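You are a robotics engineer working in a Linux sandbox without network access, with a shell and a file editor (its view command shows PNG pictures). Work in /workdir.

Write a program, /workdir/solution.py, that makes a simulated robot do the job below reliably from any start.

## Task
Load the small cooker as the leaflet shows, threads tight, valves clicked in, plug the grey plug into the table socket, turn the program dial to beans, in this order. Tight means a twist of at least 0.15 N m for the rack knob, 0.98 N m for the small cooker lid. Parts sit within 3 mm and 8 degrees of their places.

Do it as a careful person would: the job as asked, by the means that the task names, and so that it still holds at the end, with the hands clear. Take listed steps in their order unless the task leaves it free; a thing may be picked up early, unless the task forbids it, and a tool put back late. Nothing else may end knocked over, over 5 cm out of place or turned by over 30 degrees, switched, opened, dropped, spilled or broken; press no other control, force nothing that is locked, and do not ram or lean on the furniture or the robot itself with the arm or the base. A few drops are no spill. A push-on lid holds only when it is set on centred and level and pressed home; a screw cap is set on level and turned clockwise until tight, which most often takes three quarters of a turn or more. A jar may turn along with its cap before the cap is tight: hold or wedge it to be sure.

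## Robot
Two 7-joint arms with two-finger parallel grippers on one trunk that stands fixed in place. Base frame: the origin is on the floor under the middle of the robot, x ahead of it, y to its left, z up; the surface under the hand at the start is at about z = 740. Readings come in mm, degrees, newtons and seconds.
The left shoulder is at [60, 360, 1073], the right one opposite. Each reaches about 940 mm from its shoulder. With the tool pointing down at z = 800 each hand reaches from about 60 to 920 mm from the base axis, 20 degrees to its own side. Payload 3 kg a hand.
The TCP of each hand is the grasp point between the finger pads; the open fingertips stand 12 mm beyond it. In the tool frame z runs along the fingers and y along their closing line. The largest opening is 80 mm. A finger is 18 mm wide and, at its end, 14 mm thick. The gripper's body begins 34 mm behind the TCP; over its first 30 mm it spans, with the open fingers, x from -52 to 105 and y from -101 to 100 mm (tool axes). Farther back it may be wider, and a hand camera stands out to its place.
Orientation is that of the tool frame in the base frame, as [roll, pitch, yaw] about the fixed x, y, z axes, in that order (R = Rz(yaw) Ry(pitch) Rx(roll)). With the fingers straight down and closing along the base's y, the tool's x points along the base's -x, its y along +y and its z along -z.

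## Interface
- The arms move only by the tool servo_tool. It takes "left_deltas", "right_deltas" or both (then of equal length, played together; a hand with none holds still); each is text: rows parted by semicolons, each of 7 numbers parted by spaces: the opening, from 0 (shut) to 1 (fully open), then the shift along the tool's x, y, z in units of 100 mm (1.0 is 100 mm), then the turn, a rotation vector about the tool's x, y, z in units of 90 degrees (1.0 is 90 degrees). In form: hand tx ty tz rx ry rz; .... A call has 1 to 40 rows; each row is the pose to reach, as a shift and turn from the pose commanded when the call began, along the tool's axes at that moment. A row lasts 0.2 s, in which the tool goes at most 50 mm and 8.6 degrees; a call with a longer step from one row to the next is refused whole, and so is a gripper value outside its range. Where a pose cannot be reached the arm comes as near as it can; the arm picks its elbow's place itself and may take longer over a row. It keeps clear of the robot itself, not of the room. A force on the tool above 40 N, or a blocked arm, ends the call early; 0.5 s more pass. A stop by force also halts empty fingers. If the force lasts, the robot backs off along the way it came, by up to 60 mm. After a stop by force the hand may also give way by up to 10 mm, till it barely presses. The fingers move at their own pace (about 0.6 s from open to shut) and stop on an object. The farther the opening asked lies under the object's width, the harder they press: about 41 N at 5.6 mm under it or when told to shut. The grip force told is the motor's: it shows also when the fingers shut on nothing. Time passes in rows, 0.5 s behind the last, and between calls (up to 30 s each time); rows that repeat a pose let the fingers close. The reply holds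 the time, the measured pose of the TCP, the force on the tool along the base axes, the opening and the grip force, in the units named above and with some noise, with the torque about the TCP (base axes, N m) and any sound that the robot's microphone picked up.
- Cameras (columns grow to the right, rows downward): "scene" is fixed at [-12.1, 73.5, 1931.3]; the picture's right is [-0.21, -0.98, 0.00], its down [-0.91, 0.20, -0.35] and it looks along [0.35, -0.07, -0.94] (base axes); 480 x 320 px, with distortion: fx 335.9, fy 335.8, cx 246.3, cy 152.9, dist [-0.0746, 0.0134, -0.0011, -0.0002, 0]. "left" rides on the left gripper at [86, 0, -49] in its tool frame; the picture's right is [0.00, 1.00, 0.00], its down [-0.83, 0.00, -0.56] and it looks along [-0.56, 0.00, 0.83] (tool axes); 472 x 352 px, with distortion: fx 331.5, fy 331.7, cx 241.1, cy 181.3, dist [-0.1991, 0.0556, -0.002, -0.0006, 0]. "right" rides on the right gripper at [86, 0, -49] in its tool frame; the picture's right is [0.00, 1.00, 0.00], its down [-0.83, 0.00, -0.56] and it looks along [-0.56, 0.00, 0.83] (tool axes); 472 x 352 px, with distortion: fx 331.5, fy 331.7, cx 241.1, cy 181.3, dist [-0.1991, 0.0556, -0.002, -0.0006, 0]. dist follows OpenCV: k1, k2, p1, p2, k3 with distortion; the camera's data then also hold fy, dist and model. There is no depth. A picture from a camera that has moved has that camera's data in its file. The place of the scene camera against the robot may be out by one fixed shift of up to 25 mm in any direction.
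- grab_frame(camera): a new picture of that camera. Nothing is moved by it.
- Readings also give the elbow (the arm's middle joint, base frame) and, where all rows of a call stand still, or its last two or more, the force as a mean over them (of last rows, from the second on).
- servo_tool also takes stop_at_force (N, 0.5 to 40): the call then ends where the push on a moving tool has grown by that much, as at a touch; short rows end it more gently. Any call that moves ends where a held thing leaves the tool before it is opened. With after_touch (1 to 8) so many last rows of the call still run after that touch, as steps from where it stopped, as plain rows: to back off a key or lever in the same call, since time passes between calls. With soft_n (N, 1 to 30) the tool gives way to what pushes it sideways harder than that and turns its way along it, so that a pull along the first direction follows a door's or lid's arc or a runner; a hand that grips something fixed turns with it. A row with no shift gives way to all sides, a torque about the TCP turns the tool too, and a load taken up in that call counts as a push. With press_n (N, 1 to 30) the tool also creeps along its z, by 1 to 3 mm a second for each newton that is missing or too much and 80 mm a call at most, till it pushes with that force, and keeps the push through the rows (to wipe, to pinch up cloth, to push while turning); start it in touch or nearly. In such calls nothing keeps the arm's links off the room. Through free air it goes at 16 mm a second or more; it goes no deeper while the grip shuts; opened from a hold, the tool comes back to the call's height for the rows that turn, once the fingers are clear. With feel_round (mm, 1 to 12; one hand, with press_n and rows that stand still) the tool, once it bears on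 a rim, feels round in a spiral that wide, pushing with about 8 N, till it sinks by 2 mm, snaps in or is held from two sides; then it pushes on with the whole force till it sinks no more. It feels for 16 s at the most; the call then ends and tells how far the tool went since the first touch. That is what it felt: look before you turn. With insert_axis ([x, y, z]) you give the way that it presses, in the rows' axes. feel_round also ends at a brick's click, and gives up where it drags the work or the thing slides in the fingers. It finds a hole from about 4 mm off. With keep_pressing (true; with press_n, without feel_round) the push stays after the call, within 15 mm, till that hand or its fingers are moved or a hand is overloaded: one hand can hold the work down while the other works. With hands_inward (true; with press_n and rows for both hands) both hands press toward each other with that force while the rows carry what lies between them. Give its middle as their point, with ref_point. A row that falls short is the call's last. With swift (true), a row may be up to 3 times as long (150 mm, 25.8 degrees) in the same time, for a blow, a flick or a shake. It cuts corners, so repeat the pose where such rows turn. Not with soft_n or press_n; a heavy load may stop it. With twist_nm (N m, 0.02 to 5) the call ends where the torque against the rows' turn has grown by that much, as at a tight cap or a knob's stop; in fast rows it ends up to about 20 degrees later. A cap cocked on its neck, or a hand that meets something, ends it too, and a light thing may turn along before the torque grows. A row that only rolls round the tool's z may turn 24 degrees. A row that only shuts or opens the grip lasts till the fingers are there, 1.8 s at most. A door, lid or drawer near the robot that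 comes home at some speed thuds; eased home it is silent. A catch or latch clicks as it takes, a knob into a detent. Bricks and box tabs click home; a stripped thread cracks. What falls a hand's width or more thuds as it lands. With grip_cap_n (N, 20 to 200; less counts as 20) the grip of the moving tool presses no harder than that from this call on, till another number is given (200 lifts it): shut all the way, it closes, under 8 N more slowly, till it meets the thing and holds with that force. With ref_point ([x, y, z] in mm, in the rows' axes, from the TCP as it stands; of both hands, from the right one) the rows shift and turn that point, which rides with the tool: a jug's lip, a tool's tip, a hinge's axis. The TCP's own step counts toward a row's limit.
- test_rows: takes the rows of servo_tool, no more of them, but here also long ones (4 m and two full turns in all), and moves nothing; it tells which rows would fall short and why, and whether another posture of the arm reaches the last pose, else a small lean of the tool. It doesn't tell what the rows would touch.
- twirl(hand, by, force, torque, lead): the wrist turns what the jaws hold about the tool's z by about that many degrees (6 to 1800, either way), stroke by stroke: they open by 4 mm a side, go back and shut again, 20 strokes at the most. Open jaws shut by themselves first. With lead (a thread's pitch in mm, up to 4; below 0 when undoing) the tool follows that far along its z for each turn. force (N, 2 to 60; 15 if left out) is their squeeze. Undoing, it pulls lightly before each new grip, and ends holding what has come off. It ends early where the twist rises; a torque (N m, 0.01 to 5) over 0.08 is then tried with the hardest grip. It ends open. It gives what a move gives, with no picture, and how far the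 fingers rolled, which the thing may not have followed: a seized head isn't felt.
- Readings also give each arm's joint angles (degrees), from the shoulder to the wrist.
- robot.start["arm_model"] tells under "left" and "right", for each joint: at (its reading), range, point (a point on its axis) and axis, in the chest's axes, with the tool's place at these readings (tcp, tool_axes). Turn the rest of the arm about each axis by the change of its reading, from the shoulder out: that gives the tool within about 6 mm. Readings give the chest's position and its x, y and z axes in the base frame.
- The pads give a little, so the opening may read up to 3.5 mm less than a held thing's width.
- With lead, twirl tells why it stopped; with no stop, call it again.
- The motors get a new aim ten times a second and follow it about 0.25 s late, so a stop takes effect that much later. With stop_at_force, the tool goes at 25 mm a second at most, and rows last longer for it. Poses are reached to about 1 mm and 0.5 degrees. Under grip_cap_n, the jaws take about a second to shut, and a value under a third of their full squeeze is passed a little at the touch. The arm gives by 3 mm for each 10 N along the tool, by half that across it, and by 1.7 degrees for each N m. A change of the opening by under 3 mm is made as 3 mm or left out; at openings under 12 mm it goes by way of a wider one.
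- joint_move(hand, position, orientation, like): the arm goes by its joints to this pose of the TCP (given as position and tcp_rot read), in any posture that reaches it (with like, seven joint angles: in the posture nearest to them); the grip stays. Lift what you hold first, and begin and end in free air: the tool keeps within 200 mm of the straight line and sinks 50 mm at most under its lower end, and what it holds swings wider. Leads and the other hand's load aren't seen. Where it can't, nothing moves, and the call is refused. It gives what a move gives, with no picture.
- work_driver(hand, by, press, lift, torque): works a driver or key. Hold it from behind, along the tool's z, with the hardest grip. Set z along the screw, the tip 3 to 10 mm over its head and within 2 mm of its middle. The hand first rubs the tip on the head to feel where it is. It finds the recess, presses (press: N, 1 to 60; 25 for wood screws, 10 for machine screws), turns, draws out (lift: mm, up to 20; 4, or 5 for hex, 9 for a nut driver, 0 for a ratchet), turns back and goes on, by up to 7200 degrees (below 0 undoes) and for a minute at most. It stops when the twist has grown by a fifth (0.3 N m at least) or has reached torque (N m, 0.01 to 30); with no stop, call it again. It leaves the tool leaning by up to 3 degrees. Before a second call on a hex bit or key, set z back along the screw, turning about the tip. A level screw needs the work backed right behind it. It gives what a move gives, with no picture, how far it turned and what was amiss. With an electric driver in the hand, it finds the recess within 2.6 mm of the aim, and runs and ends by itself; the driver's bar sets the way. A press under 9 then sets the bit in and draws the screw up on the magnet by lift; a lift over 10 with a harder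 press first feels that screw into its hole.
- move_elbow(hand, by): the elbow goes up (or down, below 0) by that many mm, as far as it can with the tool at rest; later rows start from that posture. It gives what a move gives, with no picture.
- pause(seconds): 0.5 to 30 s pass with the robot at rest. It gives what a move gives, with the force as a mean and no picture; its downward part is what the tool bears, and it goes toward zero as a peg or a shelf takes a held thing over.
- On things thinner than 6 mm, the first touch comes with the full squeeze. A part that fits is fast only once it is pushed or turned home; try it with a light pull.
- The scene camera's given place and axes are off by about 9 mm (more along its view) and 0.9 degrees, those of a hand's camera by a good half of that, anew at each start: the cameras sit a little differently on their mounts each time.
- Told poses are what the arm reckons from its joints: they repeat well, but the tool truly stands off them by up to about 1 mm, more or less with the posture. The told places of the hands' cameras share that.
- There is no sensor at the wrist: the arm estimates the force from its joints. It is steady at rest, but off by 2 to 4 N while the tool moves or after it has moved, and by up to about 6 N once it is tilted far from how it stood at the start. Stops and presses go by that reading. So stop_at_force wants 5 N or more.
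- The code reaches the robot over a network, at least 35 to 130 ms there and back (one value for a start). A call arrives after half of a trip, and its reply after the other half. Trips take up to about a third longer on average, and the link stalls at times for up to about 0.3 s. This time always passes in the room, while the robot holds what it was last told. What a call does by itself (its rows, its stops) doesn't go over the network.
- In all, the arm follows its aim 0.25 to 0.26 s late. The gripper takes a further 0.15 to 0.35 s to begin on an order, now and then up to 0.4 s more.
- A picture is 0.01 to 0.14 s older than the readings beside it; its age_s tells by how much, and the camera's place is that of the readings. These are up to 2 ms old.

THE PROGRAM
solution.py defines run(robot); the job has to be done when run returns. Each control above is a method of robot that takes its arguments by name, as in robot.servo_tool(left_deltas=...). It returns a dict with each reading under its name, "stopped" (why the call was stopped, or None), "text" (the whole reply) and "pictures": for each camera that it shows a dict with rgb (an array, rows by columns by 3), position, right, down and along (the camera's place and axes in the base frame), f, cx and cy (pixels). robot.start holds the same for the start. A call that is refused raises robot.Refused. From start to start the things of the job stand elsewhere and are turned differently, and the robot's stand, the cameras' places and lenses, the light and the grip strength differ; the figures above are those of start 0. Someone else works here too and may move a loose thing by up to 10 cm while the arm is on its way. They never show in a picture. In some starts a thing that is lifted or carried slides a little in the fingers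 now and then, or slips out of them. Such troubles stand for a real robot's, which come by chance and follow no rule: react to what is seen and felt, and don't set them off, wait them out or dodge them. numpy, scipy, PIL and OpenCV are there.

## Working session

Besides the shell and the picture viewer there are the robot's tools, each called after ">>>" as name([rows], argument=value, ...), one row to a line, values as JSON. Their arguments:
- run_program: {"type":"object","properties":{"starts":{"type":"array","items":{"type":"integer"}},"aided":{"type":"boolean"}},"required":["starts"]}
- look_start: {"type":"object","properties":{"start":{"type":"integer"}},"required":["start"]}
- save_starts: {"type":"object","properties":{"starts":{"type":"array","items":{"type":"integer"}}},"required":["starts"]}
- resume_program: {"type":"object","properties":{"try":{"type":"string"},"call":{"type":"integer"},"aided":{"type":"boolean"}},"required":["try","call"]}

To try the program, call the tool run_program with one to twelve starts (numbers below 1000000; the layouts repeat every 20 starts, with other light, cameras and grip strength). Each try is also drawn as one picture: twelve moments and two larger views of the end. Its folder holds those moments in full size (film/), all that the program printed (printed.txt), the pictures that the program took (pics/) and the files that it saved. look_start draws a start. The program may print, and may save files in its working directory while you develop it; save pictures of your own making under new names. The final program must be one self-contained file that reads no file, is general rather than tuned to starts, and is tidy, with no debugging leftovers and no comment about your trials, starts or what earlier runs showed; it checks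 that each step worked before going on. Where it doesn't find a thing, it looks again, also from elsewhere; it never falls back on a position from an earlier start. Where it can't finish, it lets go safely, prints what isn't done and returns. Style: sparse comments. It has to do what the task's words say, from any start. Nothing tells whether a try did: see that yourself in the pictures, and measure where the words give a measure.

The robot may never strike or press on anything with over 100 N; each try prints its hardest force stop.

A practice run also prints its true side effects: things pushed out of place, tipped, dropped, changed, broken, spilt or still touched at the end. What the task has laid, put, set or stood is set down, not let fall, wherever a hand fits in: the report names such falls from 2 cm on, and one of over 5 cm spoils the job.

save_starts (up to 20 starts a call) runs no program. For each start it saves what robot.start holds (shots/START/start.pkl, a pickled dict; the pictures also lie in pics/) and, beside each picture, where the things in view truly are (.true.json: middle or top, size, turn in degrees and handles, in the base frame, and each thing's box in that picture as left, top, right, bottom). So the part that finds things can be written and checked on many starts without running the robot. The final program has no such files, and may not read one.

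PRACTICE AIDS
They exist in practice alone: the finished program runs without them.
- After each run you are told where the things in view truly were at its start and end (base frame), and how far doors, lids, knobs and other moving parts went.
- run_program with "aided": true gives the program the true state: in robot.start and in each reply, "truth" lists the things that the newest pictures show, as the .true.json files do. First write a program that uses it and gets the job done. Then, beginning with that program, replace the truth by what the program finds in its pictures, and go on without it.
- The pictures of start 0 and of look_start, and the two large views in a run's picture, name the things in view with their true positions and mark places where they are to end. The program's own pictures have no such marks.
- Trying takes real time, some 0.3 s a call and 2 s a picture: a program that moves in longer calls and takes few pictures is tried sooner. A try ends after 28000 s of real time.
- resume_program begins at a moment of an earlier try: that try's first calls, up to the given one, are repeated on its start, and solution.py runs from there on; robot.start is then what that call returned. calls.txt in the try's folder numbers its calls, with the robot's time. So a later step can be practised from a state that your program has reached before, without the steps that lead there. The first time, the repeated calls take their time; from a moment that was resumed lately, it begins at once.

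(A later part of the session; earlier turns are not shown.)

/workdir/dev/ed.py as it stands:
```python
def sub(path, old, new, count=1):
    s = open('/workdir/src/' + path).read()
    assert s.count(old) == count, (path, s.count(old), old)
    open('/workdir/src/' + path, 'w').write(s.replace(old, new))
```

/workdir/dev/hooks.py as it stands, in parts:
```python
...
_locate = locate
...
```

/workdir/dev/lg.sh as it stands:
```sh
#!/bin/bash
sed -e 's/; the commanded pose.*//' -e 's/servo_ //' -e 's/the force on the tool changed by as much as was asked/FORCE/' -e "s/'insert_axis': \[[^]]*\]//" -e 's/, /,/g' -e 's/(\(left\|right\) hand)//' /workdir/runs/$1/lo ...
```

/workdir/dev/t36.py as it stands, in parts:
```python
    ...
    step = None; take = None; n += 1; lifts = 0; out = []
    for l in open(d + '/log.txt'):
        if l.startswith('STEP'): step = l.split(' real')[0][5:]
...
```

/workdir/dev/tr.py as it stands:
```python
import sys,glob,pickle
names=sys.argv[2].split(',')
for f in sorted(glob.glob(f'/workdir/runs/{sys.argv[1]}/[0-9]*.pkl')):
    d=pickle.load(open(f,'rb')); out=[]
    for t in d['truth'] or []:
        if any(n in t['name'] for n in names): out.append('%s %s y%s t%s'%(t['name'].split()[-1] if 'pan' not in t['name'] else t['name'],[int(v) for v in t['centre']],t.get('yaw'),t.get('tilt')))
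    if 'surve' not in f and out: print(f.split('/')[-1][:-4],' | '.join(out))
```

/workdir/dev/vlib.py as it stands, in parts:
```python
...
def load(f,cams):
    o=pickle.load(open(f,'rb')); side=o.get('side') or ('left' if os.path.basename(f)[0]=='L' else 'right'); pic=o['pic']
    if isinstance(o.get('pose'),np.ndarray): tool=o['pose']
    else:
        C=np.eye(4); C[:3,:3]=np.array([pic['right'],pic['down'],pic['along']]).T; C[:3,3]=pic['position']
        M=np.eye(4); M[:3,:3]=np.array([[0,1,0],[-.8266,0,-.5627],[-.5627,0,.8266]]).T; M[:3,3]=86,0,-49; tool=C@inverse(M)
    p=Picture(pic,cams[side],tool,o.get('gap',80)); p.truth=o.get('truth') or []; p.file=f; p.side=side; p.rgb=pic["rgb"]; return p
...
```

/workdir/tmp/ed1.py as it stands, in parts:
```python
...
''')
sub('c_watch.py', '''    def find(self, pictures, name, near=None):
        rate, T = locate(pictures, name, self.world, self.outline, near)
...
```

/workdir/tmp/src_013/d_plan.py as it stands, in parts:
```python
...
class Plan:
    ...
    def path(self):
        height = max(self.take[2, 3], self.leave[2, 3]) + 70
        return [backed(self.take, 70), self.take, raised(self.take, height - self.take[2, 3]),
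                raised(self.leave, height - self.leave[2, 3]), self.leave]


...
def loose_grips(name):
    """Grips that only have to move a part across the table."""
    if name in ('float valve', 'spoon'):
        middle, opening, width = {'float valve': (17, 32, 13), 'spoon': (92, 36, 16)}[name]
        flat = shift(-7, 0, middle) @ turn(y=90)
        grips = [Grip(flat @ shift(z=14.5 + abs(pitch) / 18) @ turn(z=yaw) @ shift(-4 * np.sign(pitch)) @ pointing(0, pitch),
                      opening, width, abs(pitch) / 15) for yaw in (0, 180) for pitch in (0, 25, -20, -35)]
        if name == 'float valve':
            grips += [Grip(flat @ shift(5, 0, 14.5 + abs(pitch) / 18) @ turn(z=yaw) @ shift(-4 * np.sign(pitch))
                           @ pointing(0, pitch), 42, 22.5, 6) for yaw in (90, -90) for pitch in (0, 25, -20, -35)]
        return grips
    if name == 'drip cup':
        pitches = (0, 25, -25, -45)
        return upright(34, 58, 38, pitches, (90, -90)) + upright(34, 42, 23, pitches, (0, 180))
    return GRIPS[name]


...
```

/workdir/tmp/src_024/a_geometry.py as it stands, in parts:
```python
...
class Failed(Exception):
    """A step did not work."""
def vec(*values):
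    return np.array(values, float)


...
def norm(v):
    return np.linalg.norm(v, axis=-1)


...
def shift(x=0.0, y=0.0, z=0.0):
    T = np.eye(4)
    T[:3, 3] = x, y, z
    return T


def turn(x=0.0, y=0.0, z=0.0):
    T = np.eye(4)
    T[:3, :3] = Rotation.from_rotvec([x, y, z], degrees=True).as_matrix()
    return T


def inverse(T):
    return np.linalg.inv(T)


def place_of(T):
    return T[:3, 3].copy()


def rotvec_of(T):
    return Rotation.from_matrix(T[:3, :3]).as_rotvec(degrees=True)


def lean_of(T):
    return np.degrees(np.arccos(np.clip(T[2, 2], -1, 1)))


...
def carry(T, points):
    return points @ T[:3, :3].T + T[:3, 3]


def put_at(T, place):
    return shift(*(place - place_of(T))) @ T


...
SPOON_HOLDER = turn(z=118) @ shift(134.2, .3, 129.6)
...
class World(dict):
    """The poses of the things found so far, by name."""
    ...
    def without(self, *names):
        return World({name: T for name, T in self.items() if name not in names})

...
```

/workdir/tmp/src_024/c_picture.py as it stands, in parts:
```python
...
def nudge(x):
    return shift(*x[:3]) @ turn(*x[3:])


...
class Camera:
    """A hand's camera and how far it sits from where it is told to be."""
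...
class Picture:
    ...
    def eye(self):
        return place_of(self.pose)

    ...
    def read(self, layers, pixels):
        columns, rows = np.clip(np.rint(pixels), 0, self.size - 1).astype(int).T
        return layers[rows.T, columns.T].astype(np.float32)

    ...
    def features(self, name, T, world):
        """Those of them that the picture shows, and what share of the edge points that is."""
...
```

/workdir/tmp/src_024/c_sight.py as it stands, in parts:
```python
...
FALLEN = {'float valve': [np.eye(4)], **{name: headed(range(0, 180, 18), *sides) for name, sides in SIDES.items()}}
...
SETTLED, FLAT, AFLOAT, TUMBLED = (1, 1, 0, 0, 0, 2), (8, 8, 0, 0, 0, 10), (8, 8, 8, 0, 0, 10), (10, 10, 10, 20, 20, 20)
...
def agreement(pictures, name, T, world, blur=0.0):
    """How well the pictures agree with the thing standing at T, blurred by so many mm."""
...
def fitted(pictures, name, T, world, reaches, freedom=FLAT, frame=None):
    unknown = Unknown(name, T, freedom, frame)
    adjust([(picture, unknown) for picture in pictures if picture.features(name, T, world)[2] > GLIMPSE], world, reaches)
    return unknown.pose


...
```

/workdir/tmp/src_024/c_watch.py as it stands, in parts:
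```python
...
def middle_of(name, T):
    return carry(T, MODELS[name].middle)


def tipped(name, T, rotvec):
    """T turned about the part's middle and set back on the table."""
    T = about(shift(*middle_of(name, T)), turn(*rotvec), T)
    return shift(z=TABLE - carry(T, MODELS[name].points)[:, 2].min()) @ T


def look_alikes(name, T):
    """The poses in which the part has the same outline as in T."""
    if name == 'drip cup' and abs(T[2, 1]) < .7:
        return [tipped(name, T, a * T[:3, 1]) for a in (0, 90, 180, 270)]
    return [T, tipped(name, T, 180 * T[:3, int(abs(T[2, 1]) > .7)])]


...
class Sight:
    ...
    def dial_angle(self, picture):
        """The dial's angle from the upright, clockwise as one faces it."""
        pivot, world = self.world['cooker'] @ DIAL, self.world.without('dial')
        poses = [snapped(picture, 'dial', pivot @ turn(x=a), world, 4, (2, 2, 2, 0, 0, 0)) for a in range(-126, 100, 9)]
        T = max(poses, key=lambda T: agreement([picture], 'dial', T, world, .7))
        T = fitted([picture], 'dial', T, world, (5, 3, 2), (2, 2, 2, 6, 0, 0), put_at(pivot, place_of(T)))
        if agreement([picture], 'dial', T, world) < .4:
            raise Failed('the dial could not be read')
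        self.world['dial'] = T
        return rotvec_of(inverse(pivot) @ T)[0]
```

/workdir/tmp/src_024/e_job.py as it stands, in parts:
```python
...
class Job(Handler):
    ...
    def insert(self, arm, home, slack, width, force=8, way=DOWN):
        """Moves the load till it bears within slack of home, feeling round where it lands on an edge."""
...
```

```bash
cd /workdir && cat dev/offline.py; cat dev/t38.py; cat dev/t40.py; ls runs/024_start85 | grep -i spoon | head -30; ls runs | tail -30
```

```text
import os,sys,glob,json,pickle,time
os.chdir('/workdir/tmp')
exec(''.join(open(f).read() for f in sorted(glob.glob('/workdir/src/[a-z]_*.py')))+open('/workdir/dev/hooks.py').read())
class Fake:
    def __init__(s,n):
        s.start=pickle.load(open(f'/workdir/shots/{n}/start.pkl','rb'))
def layout(n):
    TRUTH.clear()
    for f in glob.glob(f'/workdir/shots/{n}/**/*.true.json',recursive=True):
        d=json.load(open(f)); note_truth({'truth':d if isinstance(d,list) else d.get('things',d)})
    for f in glob.glob(f'/workdir/runs/009_start{n}/[LR]_*.pkl'): note_truth(pickle.load(open(f,'rb')))
    w=World({k:true_pose(k) for k in TRUTH if k in SHAPES}); c=w['cooker']; w['dial']=c@DIAL
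    w.setdefault('leaflet',c@shift(288)); w.setdefault('socket',c@shift(190.5,-420)); w.setdefault('block',c@shift(-220,-35))
    link=Link(Fake(n)); return w,[Arm(link,s,w) for s in ('left','right')]
def describe(T):
    z=T[:3,2]; return 'p%s tilt %.0f to az %.0f, cam az %.0f z%.1f'%(place_of(T).round(),180-lean_of(T),bearing(z),bearing(T[:3,0]),T[2,0])
exec(open('/workdir/dev/vlib.py').read())
import glob
def get(f):
    o = pickle.load(open(f, 'rb')); cam = Camera(); cam.error = o['error']; cam.offset = nudge(o['error'])
    return load(f, {o['side']: cam}), World(o['world']), o
for f in sorted(glob.glob('/workdir/runs/02[024]_start*/*_dial.pkl')):
    picture, w, o = get(f)
    now = [t.get('now') for t in o['truth'] if t['name'] == 'program dial']
    if o['pose'][2, 3] > 850: continue
    pivot, world = w['cooker'] @ DIAL, w.without('dial')
    poses = [snapped(picture, 'dial', pivot @ turn(x=a), world, 4, (2, 2, 2, 0, 0, 0)) for a in range(-126, 100, 9)]
    poses.sort(key=lambda T: -agreement([picture], 'dial', T, world, .7))
    res = []
    for T in poses[:4]:
        T = fitted([picture], 'dial', T, world, (5, 3, 2), (2, 2, 2, 6, 0, 0), put_at(pivot, place_of(T)))
        res.append((round(agreement([picture], 'dial', T, world), 2), round(rotvec_of(inverse(pivot) @ T)[0] + 120 - now[0], 1)))
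    if res[0][0] < .6 or abs(max(res)[1]) > 1.5: print(f[-24:], now, [(float(a), float(b)) for a, b in res], flush=True)
exec(open('/workdir/dev/vlib.py').read())
DEV['log'] = open('/dev/null', 'w')
d = '/workdir/runs/024_start90/'; name = 'drip cup'
w0, outline = pickle.load(open(d + 'survey.pkl', 'rb'))
def get(g):
    os_ = [pickle.load(open(d + n + '_drip.pkl', 'rb')) for n in g]; cams = {}
    for o in os_: c = Camera(); c.error = o['error']; c.offset = nudge(o['error']); cams[o['side']] = c
    return [load(d + n + '_drip.pkl', cams) for n in g], World(os_[0]['world'])
pics, w = get(['365']); T = _locate(pics, name, w, outline, vec(400, -70, 750), 0, FALLEN[name])[1]; r, true = propped(pics, name, T, w); print(r, true)
pics, w = get(['347', '350']); T = _locate(pics, name, w, outline, vec(400, -70, 750), 0, FALLEN[name])[1]; r, S = propped(pics, name, T, w); print(T, r, S, sep='\n')
true2 = fitted(pics, name, true, w, (4, 2), TUMBLED, shift(*middle_of(name, true))); print(agreement(pics, name, true2, w))
sheet([overlay(p, [(name, X)], w, 2, crop=(260, 260)) for p in pics for X in (T, S, true2)], 3)
1004_spoon.pkl
1007_spoon.pkl
1013_spoon.pkl
1016_spoon.pkl
1019_spoon.pkl
1025_spoon.pkl
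1028_spoon.pkl
1031_spoon.pkl
1034_spoon.pkl
1037_spoon.pkl
1040_spoon.pkl
1043_spoon.pkl
1049_spoon.pkl
1052_spoon.pkl
1056_spoon.pkl
1059_spoon.pkl
1065_spoon.pkl
1068_spoon.pkl
1071_spoon.pkl
1074_spoon.pkl
1077_spoon.pkl
1080_spoon.pkl
1083_spoon.pkl
1089_spoon.pkl
1092_spoon.pkl
1096_spoon.pkl
1099_spoon.pkl
1113_spoon.pkl
1116_spoon.pkl
1119_spoon.pkl
020_start66
020_start67
020_start68
020_start69
020_start70
020_start71
020_start72
021_start73
021_start74
021_start75
021_start76
022_start77
022_start78
022_start79
022_start80
022_start81
022_start82
022_start83
022_start84
023_start3
024_start85
024_start86
024_start87
024_start88
024_start89
024_start90
024_start91
024_start92
024_start93
024_start94
```

```bash
cd /workdir && export OMP_NUM_THREADS=1 OPENBLAS_NUM_THREADS=1 && python - <<'E'
import sys; sys.path.insert(0,'/workdir/dev')
from ed import sub
sub('c_watch.py', """        T = max(poses, key=lambda T: agreement([picture], 'dial', T, world, .7))
        T = fitted([picture], 'dial', T, world, (5, 3, 2), (2, 2, 2, 6, 0, 0), put_at(pivot, place_of(T)))
        if agreement([picture], 'dial', T, world) < .4:
            raise Failed('the dial could not be read')
        self.world['dial'] = T
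        return rotvec_of(inverse(pivot) @ T)[0]
""", """        poses = [fitted([picture], 'dial', T, world, (5, 3, 2), (2, 2, 2, 6, 0, 0), put_at(pivot, place_of(T)))
                 for T in sorted(poses, key=lambda T: -agreement([picture], 'dial', T, world, .7))[:4]]
        rates = np.array([agreement([picture], 'dial', T, world) for T in poses])
        if rates.max() < .4:
            raise Failed('the dial could not be read')
        self.world['dial'] = poses[np.argmax(rates >= .85 * rates.max())]
        return rotvec_of(inverse(pivot) @ self.world['dial'])[0]
""")
E
cat > dev/t41.py <<'E'
exec(open('/workdir/dev/vlib.py').read())
import glob
def get(f):
    o = pickle.load(open(f, 'rb')); cam = Camera(); cam.error = o['error']; cam.offset = nudge(o['error'])
    return load(f, {o['side']: cam}), World(o['world']), o
for run in sorted(glob.glob('/workdir/runs/02[24]_start*')):
    n = 0
    for f in sorted(glob.glob(run + '/[0-9][0-9][0-9]_spoon.pkl')):
        picture, w, o = get(f)
        t = [t for t in o['truth'] if t['name'] == 'rice spoon']
        if not t or t[0]['centre'][2] < 880 or o['load']: continue
        goal = w['cooker'] @ SPOON_HOLDER @ shift(z=-45); w = w.without('spoon')
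        share = picture.features('spoon', goal, w)[2]; eye = carry(inverse(goal), picture.eye)
        if share < .5 or norm(eye) > 450: continue
        res = []
        for a in (-4, 0, 4):
            T = fitted([picture], 'spoon', goal @ shift(z=22) @ turn(y=a) @ shift(z=-22), w, (6, 3, 2), (1.5, 1.5, 1.5, 2, 2, 2), goal @ shift(z=22))
            res.append((round(agreement([picture], 'spoon', T, w), 2), round(rotvec_of(inverse(goal) @ T)[1], 1), round(carry(inverse(goal), middle_of('spoon', T))[0], 1)))
        print(f[-22:-10], 'true', carry(inverse(goal), vec(*t[0]['centre'])).round(1), t[0]['tilt'], 'eye', eye.round(), [tuple(map(float, r)) for r in res], flush=True)
        n += 1
        if n == 4: break
E
python dev/t41.py
```

```text
_start77/406 true [ 1.3 -0.  85.4] 0 eye [  6.   0. 320.] [(0.27, -5.0, -2.6), (0.59, -0.1, 0.0), (0.58, -0.0, 0.1)]
_start81/641 true [-4.3 -0.4 85.4] 4 eye [116.  -3. 258.] [(0.77, -2.0, -2.5), (0.74, -0.4, -2.1), (0.73, 1.2, -0.2)]
_start83/561 true [ 2.   0.2 85.4] 3 eye [120.  -6. 258.] [(0.27, -3.5, -1.5), (0.53, 2.3, 3.5), (0.68, 3.9, 3.7)]
_start83/564 true [ 2.   0.2 85.4] 3 eye [-122.   -9.  340.] [(0.37, -3.1, -3.2), (0.55, 0.8, 0.4), (0.68, 2.6, 1.5)]
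_start83/567 true [ 2.   0.2 85.4] 3 eye [ -9. 120. 341.] [(0.07, -4.9, -5.7), (0.29, 0.7, 1.2), (0.77, 3.2, 2.4)]
_start83/570 true [ 2.   0.2 85.4] 3 eye [ 29.  65. 327.] [(0.13, -5.0, -3.0), (0.26, -1.4, 2.0), (0.58, 2.9, 3.4)]
_start84/604 true [-1.2 -1.5 85.4] 0 eye [113.  -0. 257.] [(0.75, 0.4, 1.0), (0.73, 0.6, 1.1), (0.73, 2.1, 1.0)]
_start85/316 true [-5.1 -0.4 85.4] 3 eye [ 11.   7. 324.] [(0.59, -3.4, -4.1), (0.44, -2.7, -3.1), (0.09, 3.6, 4.3)]
_start85/319 true [-5.1 -0.4 85.4] 3 eye [-119.    2.  343.] [(0.56, -3.5, -3.7), (0.55, -3.0, -4.0), (0.47, -0.8, -2.2)]
_start85/322 true [-5.1 -0.4 85.4] 3 eye [  2. 120. 342.] [(0.82, -3.2, -3.8), (0.13, 2.1, -1.0), (0.04, 4.1, 4.1)]
_start85/328 true [-5.1 -0.4 85.4] 3 eye [198. 117. 258.] [(0.85, -3.4, -4.0), (0.86, -1.9, -3.0), (0.43, 2.4, 0.8)]
_start86/363 true [ 3.3  0.  85.4] 4 eye [121.  -4. 272.] [(0.2, -1.2, 1.1), (0.38, 2.6, 4.7), (0.5, 4.6, 6.1)]
_start86/366 true [ 3.3  0.  85.4] 4 eye [-128.   -7.  348.] [(0.28, -3.8, -4.0), (0.55, 1.8, 2.4), (0.54, 3.5, 3.2)]
_start86/369 true [ 3.3  0.  85.4] 4 eye [ -7. 127. 349.] [(0.05, -4.8, -5.3), (0.23, -2.8, 0.3), (0.8, 3.9, 3.2)]
_start86/374 true [ 3.3  0.  85.4] 4 eye [ 28.  60. 322.] [(0.19, -4.8, -3.1), (0.36, -0.0, 1.7), (0.59, 3.2, 3.0)]
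_start87/380 true [ 4.  -1.3 85.4] 4 eye [ 18.  -3. 314.] [(0.11, -3.8, -3.8), (0.18, -1.0, 0.5), (0.5, 3.9, 2.8)]
_start87/383 true [ 4.  -1.3 85.4] 4 eye [-115.   -6.  336.] [(0.08, -3.5, -2.9), (0.29, 1.8, 1.5), (0.39, 3.1, 2.6)]
_start87/386 true [ 4.  -1.3 85.4] 4 eye [ -6. 113. 336.] [(0.03, -5.2, -5.3), (0.14, -2.0, -0.3), (0.73, 3.7, 3.0)]
_start87/391 true [ 4.  -1.3 85.4] 4 eye [ 29.  58. 329.] [(0.06, -3.7, -6.4), (0.39, -0.1, 2.0), (0.62, 3.1, 3.6)]
_start88/363 true [-0.6 -1.2 85.4] 0 eye [-102.  -66.  341.] [(0.2, -3.1, -3.7), (0.69, 0.1, -0.4), (0.43, 4.4, 4.4)]
_start88/366 true [-0.6 -1.2 85.4] 0 eye [-65. 102. 339.] [(0.21, -5.4, -5.1), (0.6, -0.5, -0.4), (0.06, 5.0, 5.2)]
_start91/337 true [-0.4 -0.5 85.4] 0 eye [116.   2. 252.] [(0.33, -5.2, -2.3), (0.81, 0.8, 1.0), (0.75, 1.8, 1.1)]
_start92/494 true [ 0.8 -0.6 85.4] 0 eye [188.   1. 130.] [(0.73, 0.1, 0.3), (0.67, 2.0, 1.7), (0.67, 3.3, 2.3)]
_start93/331 true [-1.8 -1.7 85.4] 0 eye [ 14.   1. 336.] [(0.29, -3.4, -2.0), (0.57, -0.3, 0.1), (0.3, 2.0, 1.4)]
```

```bash
cd /workdir && for r in runs/02[0-4]_start*; do [ -f $r/log.txt ] && grep -a -H -E "^DROP|slipped" $r/log.txt | sed 's/runs\///; s/\/log.txt//' ; done | awk '{print}' | cut -c1-110 | head -90; cat dev/t36.py
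```

```text
020_start67:FAILURE the bean pan slipped in the hand
020_start67:FAILURE the steam valve slipped in the hand
020_start68:FAILURE the bean pan slipped in the hand
020_start69:FAILURE the lid slipped in the hand
020_start72:FAILURE the spoon slipped in the hand
021_start73:DROP knob 240 4.500331004834226
021_start73:DROP steam valve 240 20.33115962645069
021_start73:DROP drip cup 240 0.26840369649387963
021_start73:DROP float valve 240 9.662737222778144
021_start73:DROP plug 110 7.299947660956945
021_start73:DROP plug 110 1.7637350713456112
021_start74:DROP knob 240 16.102502834995892
021_start74:DROP steam valve 240 14.131671970757601
021_start74:DROP drip cup 240 4.492174499680596
021_start74:DROP float valve 240 14.411351569709737
021_start74:DROP plug 110 8.358367641136484
021_start74:DROP plug 110 4.0080124905646475
021_start75:DROP knob 240 2.107563481046615
021_start75:DROP steam valve 240 10.692772739062953
021_start75:DROP drip cup 240 12.779804825942392
021_start75:DROP float valve 240 11.46690413657548
021_start75:DROP float valve 240 18.31323231788148
021_start75:DROP plug 110 4.646929589095164
021_start75:DROP plug 110 8.94257315465942
021_start76:DROP knob 240 8.579477185136813
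021_start76:DROP steam valve 240 3.4015736546486792
021_start76:FAILURE the steam valve slipped in the hand
021_start76:DROP drip cup 240 13.397186323925252
021_start76:DROP float valve 240 13.891015075933954
021_start76:DROP float valve 240 11.368388929994472
021_start76:DROP plug 110 1.7983950237777346
021_start76:DROP plug 110 7.725323437817572
022_start77:DROP float valve [368.2 -64.9 879.1]
022_start77:FAILURE the float valve slipped in the hand
022_start77:DROP spoon [ 437.8 -494.8 1026.9]
022_start77:FAILURE the spoon slipped in the hand
022_start77:DROP plug [ 691.9 -394.9  787.6]
022_start77:FAILURE the plug slipped in the hand
022_start78:FAILURE the rack slipped in the hand
022_start78:FAILURE the rice pan slipped in the hand
022_start78:DROP knob [471.2 -58.4 991.1]
022_start78:FAILURE the knob slipped in the hand
022_start79:DROP knob [432.3 -17.7 992.1]
022_start79:FAILURE the knob slipped in the hand
022_start80:FAILURE the pot slipped in the hand
022_start81:DROP knob [277.9 324.1 955.6]
022_start81:FAILURE the knob slipped in the hand
022_start81:DROP steam valve [371.6 -54.1 988.4]
022_start81:FAILURE the steam valve slipped in the hand
022_start81:DROP float valve [333.9  87.8 876.3]
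022_start81:FAILURE the float valve slipped in the hand
022_start82:DROP knob [421.9  40.4 990.9]
022_start82:FAILURE the knob slipped in the hand
022_start83:FAILURE the rack slipped in the hand
022_start83:FAILURE the bean pan slipped in the hand
022_start83:FAILURE the steam valve slipped in the hand
022_start83:DROP float valve [267.6 -98.  845.9]
022_start83:FAILURE the float valve slipped in the hand
022_start83:DROP drip cup [406.3  60.8 961.9]
022_start83:FAILURE the drip cup slipped in the hand
022_start83:DROP plug [ 616.8 -543.1  787.3]
022_start83:FAILURE the plug slipped in the hand
022_start84:DROP knob [497.3 126.3 991. ]
022_start84:FAILURE the knob slipped in the hand
022_start84:DROP steam valve [372.3  79.7 990.9]
022_start84:FAILURE the steam valve slipped in the hand
022_start84:DROP float valve [ 373.6 -113.5 1082.6]
022_start84:FAILURE the float valve slipped in the hand
022_start84:FAILURE the drip cup slipped in the hand
022_start84:FAILURE the spoon slipped in the hand
024_start86:FAILURE the bean pan slipped in the hand
024_start87:FAILURE the pot slipped in the hand
024_start90:FAILURE the drip cup slipped in the hand
024_start92:FAILURE the rack slipped in the hand
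024_start92:FAILURE the spoon slipped in the hand
024_start94:FAILURE the bean pan slipped in the hand
024_start94:FAILURE the rice pan slipped in the hand
024_start94:FAILURE the float valve slipped in the hand
import re, sys, glob
n = 0
for pat in sys.argv[1:]:
  for d in sorted(glob.glob('/workdir/runs/%s_start*' % pat)):
    step = None; take = None; n += 1; lifts = 0; out = []
    for l in open(d + '/log.txt'):
        if l.startswith('STEP'): step = l.split(' real')[0][5:]
        if l.startswith('PLAN'): what = l.split(' left')[0].split(' right')[0][5:]
        m = re.search(r' p\[([^\]]*)\]', l)
        if not m: continue
        p = [round(float(v)) for v in m.group(1).split(',')]
        if "'grip_cap_n'" in l and step not in ('dial', 'centring'): take = p; lifts += 1
        if 'left the tool' in l: out.append('%s(#%d lift) from %s at %s' % (what, lifts, take, p))
    if out: print(d[-11:], lifts, 'lifts;', '; '.join(out))
print(n)
```

```bash
cd /workdir && dev/lg.sh 024_start90 170 | awk '/STEP drip/{p=1} p' | grep -a -v "^#" | head -50; python dev/tr.py 024_start94 "float valve" | tail -8
```

```text
STEP drip cup real 1266 cpu 80
PLAN drip cup left 33.1 [424.  -58.1 777. ] [520. 210. 777.] 45
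   look 307_drip l
   REFIT drip cup True rate 0.70 share 1.00 moved [-1.3 -0.3  0. ] at [422.7 -58.5 740. ] err [1.7 1.5 0. ] yaw -8.8/172 tilt 0.0/0
FAILURE the drip cup slipped in the hand
   look 335_drip r
   look 338_drip r
   REFIT cooker True rate 0.51 share 0.52 moved [ 0.4 -0.   0. ] at [591.4 -73.6 740. ] err [1.4 0.4 0. ] yaw -0.2/0 tilt 0.0/0
SEARCH drip cup [380.6 -52.6 804.1]
   look 341_drip r
   look 344_drip r
   LOCATE drip cup 0.62 at [384.3 -60.4 751.7] err [-16.7  12.6  11.7] yaw -24.1/0 tilt 90.0/67
   look 347_drip r
   look 350_drip r
   LOCATE drip cup 0.43 at [387.8 -62.6 751.7] err [-13.2  10.4  11.7] yaw -22.6/0 tilt 90.0/67
STUDY drip cup False true [401.0,-73.0,759.0] 155.0 67
   look 353_drip r
   look 356_drip r
   look 359_drip r
   look 362_drip r
   LOCATE drip cup 0.74 at [383.4 -58.3 751.7] err [-17.6  14.7  11.7] yaw -26.3/0 tilt 90.0/67
   look 365_drip r
   LOCATE drip cup 0.40 at [431.3 -72.1 751.7] err [30.3  0.9 11.7] yaw 170.9/0 tilt 90.0/67
STUDY drip cup False true [401.0,-73.0,759.0] 155.0 67
   look 372_drip l
   look 375_drip l
   look 383_drip l
   look 386_drip l
   LOCATE drip cup 0.86 at [382.5 -66.3 751.7] err [-18.5   6.7  11.7] yaw -25.3/0 tilt 90.0/67
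   look 392_drip r
   look 395_drip r
   LOCATE drip cup 0.43 at [387.4 -62.6 751.7] err [-13.6  10.4  11.7] yaw -22.4/0 tilt 90.0/67
STUDY drip cup False true [401.0,-73.0,759.0] 155.0 67
   look 398_drip r
   look 401_drip r
   LOCATE drip cup 0.63 at [385.8 -62.9 751.7] err [-15.2  10.1  11.7] yaw -22.1/0 tilt 90.0/67
   look 404_drip r
   look 407_drip r
   LOCATE drip cup 0.45 at [387.1 -62.8 751.7] err [-13.9  10.2  11.7] yaw -21.7/0 tilt 90.0/67
STUDY drip cup False true [401.0,-73.0,759.0] 155.0 67
   look 413_drip l
   look 416_drip l
   LOCATE drip cup 0.64 at [381.3 -70.1 751.7] err [-19.7   2.9  11.7] yaw -20.2/0 tilt 90.0/67
   look 421_drip r
   look 424_drip r
   LOCATE drip cup 0.45 at [387.3 -62.8 751.7] err [-13.7  10.2  11.7] yaw -22.2/0 tilt 90.0/67
STUDY drip cup False true [401.0,-73.0,759.0] 155.0 67
   look 428_drip r
   look 431_drip r
   LOCATE drip cup 0.76 at [381.9 -57.7 751.7] err [-19.1  15.3  11.7] yaw -26.1/0 tilt 90.0/67
356_float valve [350, -15, 747] y-95.0 t91
360_float valve [350, -15, 747] y-95.0 t91
366_float valve [350, -15, 747] y-95.0 t91
369_float valve [350, -15, 747] y-95.0 t91
372_float valve [350, -15, 747] y-95.0 t91
375_float valve [350, -15, 747] y-95.0 t91
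378_float valve [350, -15, 747] y-95.0 t91
381_float valve [350, -15, 747] y-95.0 t91
```

```bash
cd /workdir && export OMP_NUM_THREADS=1 OPENBLAS_NUM_THREADS=1 && cat > dev/t42.py <<'E'
exec(open('/workdir/dev/vlib.py').read())
DEV['log'] = open('/dev/null', 'w')
d = '/workdir/runs/024_start90/'; name = 'drip cup'
w0, outline = pickle.load(open(d + 'survey.pkl', 'rb'))
def get(g):
    os_ = [pickle.load(open(d + n + '_drip.pkl', 'rb')) for n in g]; cams = {}
    for o in os_: c = Camera(); c.error = o['error']; c.offset = nudge(o['error']); cams[o['side']] = c
    return [load(d + n + '_drip.pkl', cams) for n in g], World(os_[0]['world'])
def prop2(pictures, name, T, world):
    poses = []
    for other in look_alikes(name, T):
        axes = [axis for axis in other[:3, :3].T if abs(axis[2]) < .5]
        poses += [tipped(name, other, axis * angle) for axis in axes for angle in (-25, -12, 12, 25)]
    poses = [max((shift(x, y) @ T for x, y in itertools.product((-6, 0, 6), repeat=2)), key=lambda T: agreement(pictures, name, T, world, 2.5)) for T in poses]
    poses = sorted(poses, key=lambda T: -agreement(pictures, name, T, world, 2.5))[:10]
    poses = [fitted(pictures, name, T, world, (10, 7, 4, 2), TUMBLED, shift(*middle_of(name, T))) for T in poses]
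    return max(((agreement(pictures, name, T, world), T) for T in poses), key=lambda pair: pair[0])
def prop3(pictures, name, T, world):
    poses = []
    for other in look_alikes(name, T):
        axes = [axis for axis in other[:3, :3].T if abs(axis[2]) < .5]
        poses += [tipped(name, other, axis * angle) for axis in axes for angle in (-25, -12, 12, 25)]
    poses = [fitted(pictures, name, T, world, (14, 10, 7, 4, 2), TUMBLED, shift(*middle_of(name, T))) for T in poses]
    return max(((agreement(pictures, name, T, world), T) for T in poses), key=lambda pair: pair[0])
for g0, g in [(['341', '344'], ['347', '350']), (['353', '356', '359', '362'], ['365']), (['372', '375', '383', '386'], ['392', '395']), (['398', '401'], ['404', '407'])]:
    pics0, w = get(g0); G = _locate(pics0, name, w, outline, vec(400, -70, 750), 0, FALLEN[name])[1]
    pics, w = get(g); r0, T = _locate(pics, name, w, outline, vec(400, -70, 750), 0, FALLEN[name])
    for f in (propped, prop2, prop3):
        for P, lab in ((pics, 'close'), (pics + pics0, 'all')):
            t = time.time(); r, S = f(P, name, G, w)
            print(g, f.__name__, lab, '%.2f -> %.2f' % (r0, r), middle_of(name, S), 'lean %.0f' % lean_of(S), 'rows', S[2, :3].round(2) * 10, '%.1fs' % (time.time() - t), flush=True)
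E
python dev/t42.py
```

```text
['347', '350'] propped close 0.43 -> 0.56 [405.36 -72.55 755.43] lean 82 rows [1.9 9.7 1.3] 0.5s
['347', '350'] propped all 0.43 -> 0.65 [401.93 -71.95 762.18] lean 96 rows [ 4.2  9.  -1. ] 0.8s
['347', '350'] prop2 close 0.43 -> 0.59 [404.73 -72.47 757.6 ] lean 91 rows [ 2.8  9.6 -0.1] 0.6s
['347', '350'] prop2 all 0.43 -> 0.63 [401.9  -73.52 761.46] lean 93 rows [ 4.1  9.1 -0.5] 1.0s
['347', '350'] prop3 close 0.43 -> 0.57 [404.26 -73.06 755.05] lean 96 rows [-3.4  9.3 -1. ] 0.4s
['347', '350'] prop3 all 0.43 -> 0.64 [401.85 -73.29 761.71] lean 93 rows [ 4.1  9.1 -0.5] 0.8s
['365'] propped close 0.44 -> 0.61 [402.43 -73.88 759.02] lean 79 rows [3.4 9.2 1.9] 0.2s
['365'] propped all 0.44 -> 0.64 [400.15 -73.92 760.61] lean 93 rows [-3.1  9.5 -0.6] 0.9s
['365'] prop2 close 0.44 -> 0.62 [402.2  -73.08 761.77] lean 89 rows [3.2 9.5 0.3] 0.3s
['365'] prop2 all 0.44 -> 0.66 [400.35 -73.62 762.44] lean 87 rows [3.  9.5 0.5] 1.1s
['365'] prop3 close 0.44 -> 0.64 [402.47 -73.24 761.11] lean 88 rows [3.3 9.4 0.3] 0.2s
['365'] prop3 all 0.44 -> 0.65 [400.45 -73.61 762.95] lean 87 rows [2.9 9.6 0.4] 0.8s
['392', '395'] propped close 0.43 -> 0.60 [405.24 -72.1  755.89] lean 82 rows [3.  9.4 1.5] 0.4s
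['392', '395'] propped all 0.43 -> 0.61 [404.25 -72.91 757.29] lean 85 rows [2.1 9.7 0.9] 0.7s
['392', '395'] prop2 close 0.43 -> 0.61 [405.22 -72.29 756.38] lean 86 rows [2.7 9.6 0.7] 0.6s
['392', '395'] prop2 all 0.43 -> 0.59 [403.28 -72.78 757.65] lean 91 rows [ 1.9  9.8 -0.1] 0.9s
['392', '395'] prop3 close 0.43 -> 0.60 [404.85 -72.11 755.23] lean 97 rows [-3.3  9.4 -1.3] 0.4s
['392', '395'] prop3 all 0.43 -> 0.62 [403.96 -72.84 758.48] lean 91 rows [ 2.2  9.8 -0.2] 0.6s
['404', '407'] propped close 0.43 -> 0.58 [404.76 -72.67 754.13] lean 92 rows [-3.4  9.4 -0.3] 0.4s
['404', '407'] propped all 0.43 -> 0.63 [404.58 -72.21 755.06] lean 96 rows [-3.2  9.4 -1. ] 0.9s
['404', '407'] prop2 close 0.43 -> 0.63 [404.75 -72.43 755.66] lean 94 rows [-3.   9.5 -0.7] 0.6s
['404', '407'] prop2 all 0.43 -> 0.61 [404.03 -72.3  755.65] lean 89 rows [-2.6  9.7  0.2] 1.1s
['404', '407'] prop3 close 0.43 -> 0.61 [404.92 -72.54 754.78] lean 96 rows [-3.3  9.4 -1. ] 0.4s
['404', '407'] prop3 all 0.43 -> 0.63 [404.02 -72.31 755.35] lean 89 rows [-2.7  9.6  0.2] 0.9s
```

```bash
cd /workdir && export OMP_NUM_THREADS=1 OPENBLAS_NUM_THREADS=1 && python - <<'E'
s=open('dev/t42.py').read()
s=s.replace("for g0, g in [","""def prop4(pictures, name, T, world):
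    best = 0, T
    for angle in (20, 12, 6):
        poses = [tipped(name, other, vec(*way) * angle) for other in look_alikes(name, best[1])
                 for way in itertools.product((0, -1, 1), repeat=3)]
        poses = [fitted(pictures, name, T, world, (10, 7, 4, 2), TUMBLED, shift(*middle_of(name, T))) for T in poses]
        best = max([best] + [(agreement(pictures, name, T, world), T) for T in poses], key=lambda pair: pair[0])
    return best
for g0, g in [""").replace("(propped, prop2, prop3)","(prop4,)")
open('dev/t42.py','w').write(s)
E
python dev/t42.py; python dev/tr.py 024_start90 "drip cup" | tail -2
```

```text
['347', '350'] prop4 close 0.43 -> 0.60 [404.52 -72.2  758.1 ] lean 93 rows [ 3.1  9.5 -0.6] 4.8s
['347', '350'] prop4 all 0.43 -> 0.66 [401.79 -72.68 762.19] lean 94 rows [ 4.4  9.  -0.7] 6.5s
['365'] prop4 close 0.44 -> 0.66 [412.17 -70.74 747.66] lean 88 rows [4.2 9.1 0.4] 1.7s
['365'] prop4 all 0.44 -> 0.68 [400.58 -73.45 763.08] lean 88 rows [3.2 9.5 0.3] 6.1s
['392', '395'] prop4 close 0.43 -> 0.62 [404.99 -72.28 754.75] lean 95 rows [-3.1  9.5 -0.9] 3.6s
['392', '395'] prop4 all 0.43 -> 0.64 [404.28 -72.94 757.35] lean 87 rows [2.2 9.7 0.5] 5.7s
['404', '407'] prop4 close 0.43 -> 0.62 [404.39 -72.63 755.65] lean 96 rows [-3.3  9.4 -1.1] 3.2s
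['404', '407'] prop4 all 0.43 -> 0.64 [404.31 -72.48 755.39] lean 95 rows [-3.1  9.4 -1. ] 6.9s
818_drip cup [401, -73, 759] y155.0 t67
821_drip cup [401, -73, 759] y155.0 t67
```

```bash
cd /workdir && export OMP_NUM_THREADS=1 OPENBLAS_NUM_THREADS=1 && python dev/t40.py
```

```text
0.8529103544927291 [[  0.91   0.15  -0.39 411.26]
 [ -0.42   0.36  -0.83 -55.13]
 [  0.01   0.92   0.39 749.38]
 [  0.     0.     0.     1.  ]]
[[  0.38  -0.     0.92 387.86]
 [  0.92  -0.    -0.38 -62.62]
 [  0.     1.     0.   751.7 ]
 [  0.     0.     0.     1.  ]]
0.5870322633073622
[[ -0.35   0.06  -0.94 424.81]
 [ -0.91   0.23   0.35 -80.09]
 [  0.24   0.97  -0.03 758.19]
 [  0.     0.     0.     1.  ]]
0.8676252696027539
```

View /workdir/tmp/m.png

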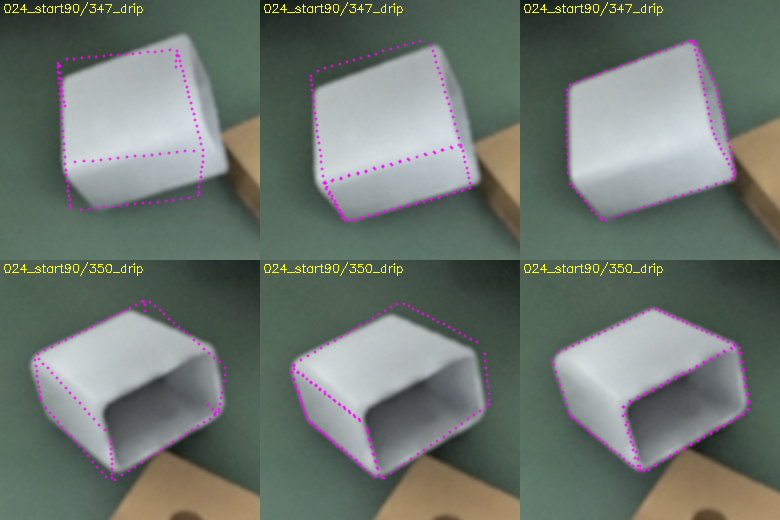

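```bash
cd /workdir && export OMP_NUM_THREADS=1 OPENBLAS_NUM_THREADS=1 && python - <<'E'
import sys; sys.path.insert(0,'/workdir/dev')
from ed import sub
sub('c_watch.py', """    if name == 'drip cup' and abs(T[2, 1]) < .7:
""", """    if name == 'drip cup':
""")
s=open('dev/t42.py').read()
s=s.replace("(prop4,)","(propped,prop3,prop2)")
open('dev/t42.py','w').write(s)
E
python dev/t42.py
```

```text
['347', '350'] propped close 0.43 -> 0.86 [402.11 -72.88 758.59] lean 67 rows [-0.1  9.2  3.8] 0.9s
['347', '350'] propped all 0.43 -> 0.86 [402.08 -72.73 758.5 ] lean 67 rows [0.  9.2 3.9] 1.7s
['347', '350'] prop3 close 0.43 -> 0.86 [402.12 -72.88 758.58] lean 67 rows [-0.1  9.2  3.8] 0.8s
['347', '350'] prop3 all 0.43 -> 0.86 [402.09 -72.75 758.49] lean 67 rows [0.  9.2 3.9] 1.6s
['347', '350'] prop2 close 0.43 -> 0.87 [402.19 -72.84 758.48] lean 67 rows [-0.1  9.2  3.8] 0.9s
['347', '350'] prop2 all 0.43 -> 0.86 [402.11 -72.76 758.48] lean 67 rows [0.  9.2 3.9] 1.7s
['365'] propped close 0.44 -> 0.85 [402.93 -73.04 757.79] lean 67 rows [0.1 9.2 3.9] 0.5s
['365'] propped all 0.44 -> 0.83 [402.02 -72.88 758.82] lean 67 rows [-0.2  9.2  3.9] 2.3s
['365'] prop3 close 0.44 -> 0.85 [402.97 -73.05 757.75] lean 67 rows [0.1 9.2 3.9] 0.7s
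['365'] prop3 all 0.44 -> 0.83 [402.02 -72.87 758.82] lean 67 rows [-0.2  9.2  3.9] 1.5s
['365'] prop2 close 0.44 -> 0.85 [402.97 -73.05 757.75] lean 67 rows [0.1 9.2 3.9] 0.5s
['365'] prop2 all 0.44 -> 0.83 [402.02 -72.88 758.82] lean 67 rows [-0.2  9.2  3.9] 1.8s
['392', '395'] propped close 0.43 -> 0.86 [402.12 -72.93 758.59] lean 67 rows [0.  9.2 3.9] 0.9s
['392', '395'] propped all 0.43 -> 0.86 [402.07 -72.92 758.66] lean 67 rows [-0.   9.2  3.9] 1.3s
['392', '395'] prop3 close 0.43 -> 0.86 [402.11 -72.95 758.63] lean 67 rows [0.  9.2 3.9] 0.8s
['392', '395'] prop3 all 0.43 -> 0.86 [402.08 -72.92 758.65] lean 67 rows [-0.   9.2  3.9] 1.2s
['392', '395'] prop2 close 0.43 -> 0.87 [402.22 -72.91 758.49] lean 67 rows [0.  9.2 3.9] 0.9s
['392', '395'] prop2 all 0.43 -> 0.86 [402.1  -72.92 758.62] lean 67 rows [-0.   9.2  3.9] 1.4s
['404', '407'] propped close 0.43 -> 0.86 [402.18 -72.98 758.38] lean 67 rows [-0.1  9.2  3.8] 0.9s
['404', '407'] propped all 0.43 -> 0.85 [402.04 -72.95 758.53] lean 67 rows [-0.1  9.2  3.9] 1.7s
['404', '407'] prop3 close 0.43 -> 0.86 [402.19 -73.   758.39] lean 67 rows [-0.1  9.2  3.8] 0.8s
['404', '407'] prop3 all 0.43 -> 0.85 [402.05 -72.95 758.51] lean 67 rows [-0.1  9.2  3.9] 1.5s
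['404', '407'] prop2 close 0.43 -> 0.87 [402.21 -72.98 758.35] lean 67 rows [-0.1  9.2  3.8] 0.9s
['404', '407'] prop2 all 0.43 -> 0.85 [402.06 -72.93 758.47] lean 67 rows [-0.1  9.2  3.9] 1.7s
```

```bash
cd /workdir && for r in 021_start73 021_start74 021_start75 021_start76 022_start77 022_start81 022_start83 022_start84; do echo "== $r"; python dev/tr.py $r "float valve" | awk '{k=$3$4$5$6$7$8; if(k!=p)print; p=k}' | tail -7; done
```

```text
== 021_start73
055_knob valve [378, -107, 747] y-180.0 t91
1260_float valve [509, -200, 747] y-149.0 t91
149_knob valve [378, -107, 747] y-180.0 t91
== 021_start74
058_knob valve [222, -72, 747] y3.0 t91
685_float valve [279, -30, 747] y95.0 t91
701_float valve [453, -262, 747] y54.0 t91
721_float valve [310, -209, 747] y-167.0 t91
== 021_start75
064_knob valve [314, -130, 747] y-133.0 t91
== 021_start76
087_knob valve [435, -200, 747] y-176.0 t91
514_float valve [308, 163, 747] y130.0 t91
537_float valve [493, 152, 752] y51.0 t0
== 022_start77
053_pot valve [367, -65, 747] y-53.0 t91
285_float valve [368, -66, 747] y-79.0 t91
316_float valve [520, -235, 747] y94.0 t91
334_float valve [595, 67, 989] y-22.0 t8
341_float valve [596, 66, 984] y-22.0 t2
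480_dial valve [596, 66, 984] y-22.0 t1
496_dial valve [595, 66, 984] y-22.0 t1
== 022_start81
051_pot valve [334, 87, 747] y-98.0 t91
553_float valve [333, 87, 747] y-24.0 t91
579_float valve [519, 240, 747] y-96.0 t91
597_float valve [596, 16, 987] y18.0 t1
604_float valve [596, 16, 984] y18.0 t0
623_drip valve [596, 16, 984] y17.0 t0
== 022_start83
054_pot valve [267, -98, 747] y-123.0 t91
435_float valve [266, -101, 747] y158.0 t91
464_float valve [545, -83, 989] y70.0 t1
471_float valve [546, -83, 984] y70.0 t0
== 022_start84
054_pot valve [385, -96, 747] y-121.0 t91
441_float valve [374, -113, 747] y-52.0 t91
472_float valve [526, -300, 747] y-15.0 t91
490_float valve [596, 16, 990] y-94.0 t1
497_float valve [596, 16, 984] y-94.0 t0
556_drip valve [597, 15, 984] y-94.0 t0
657_dial valve [596, 15, 984] y-94.0 t0
```

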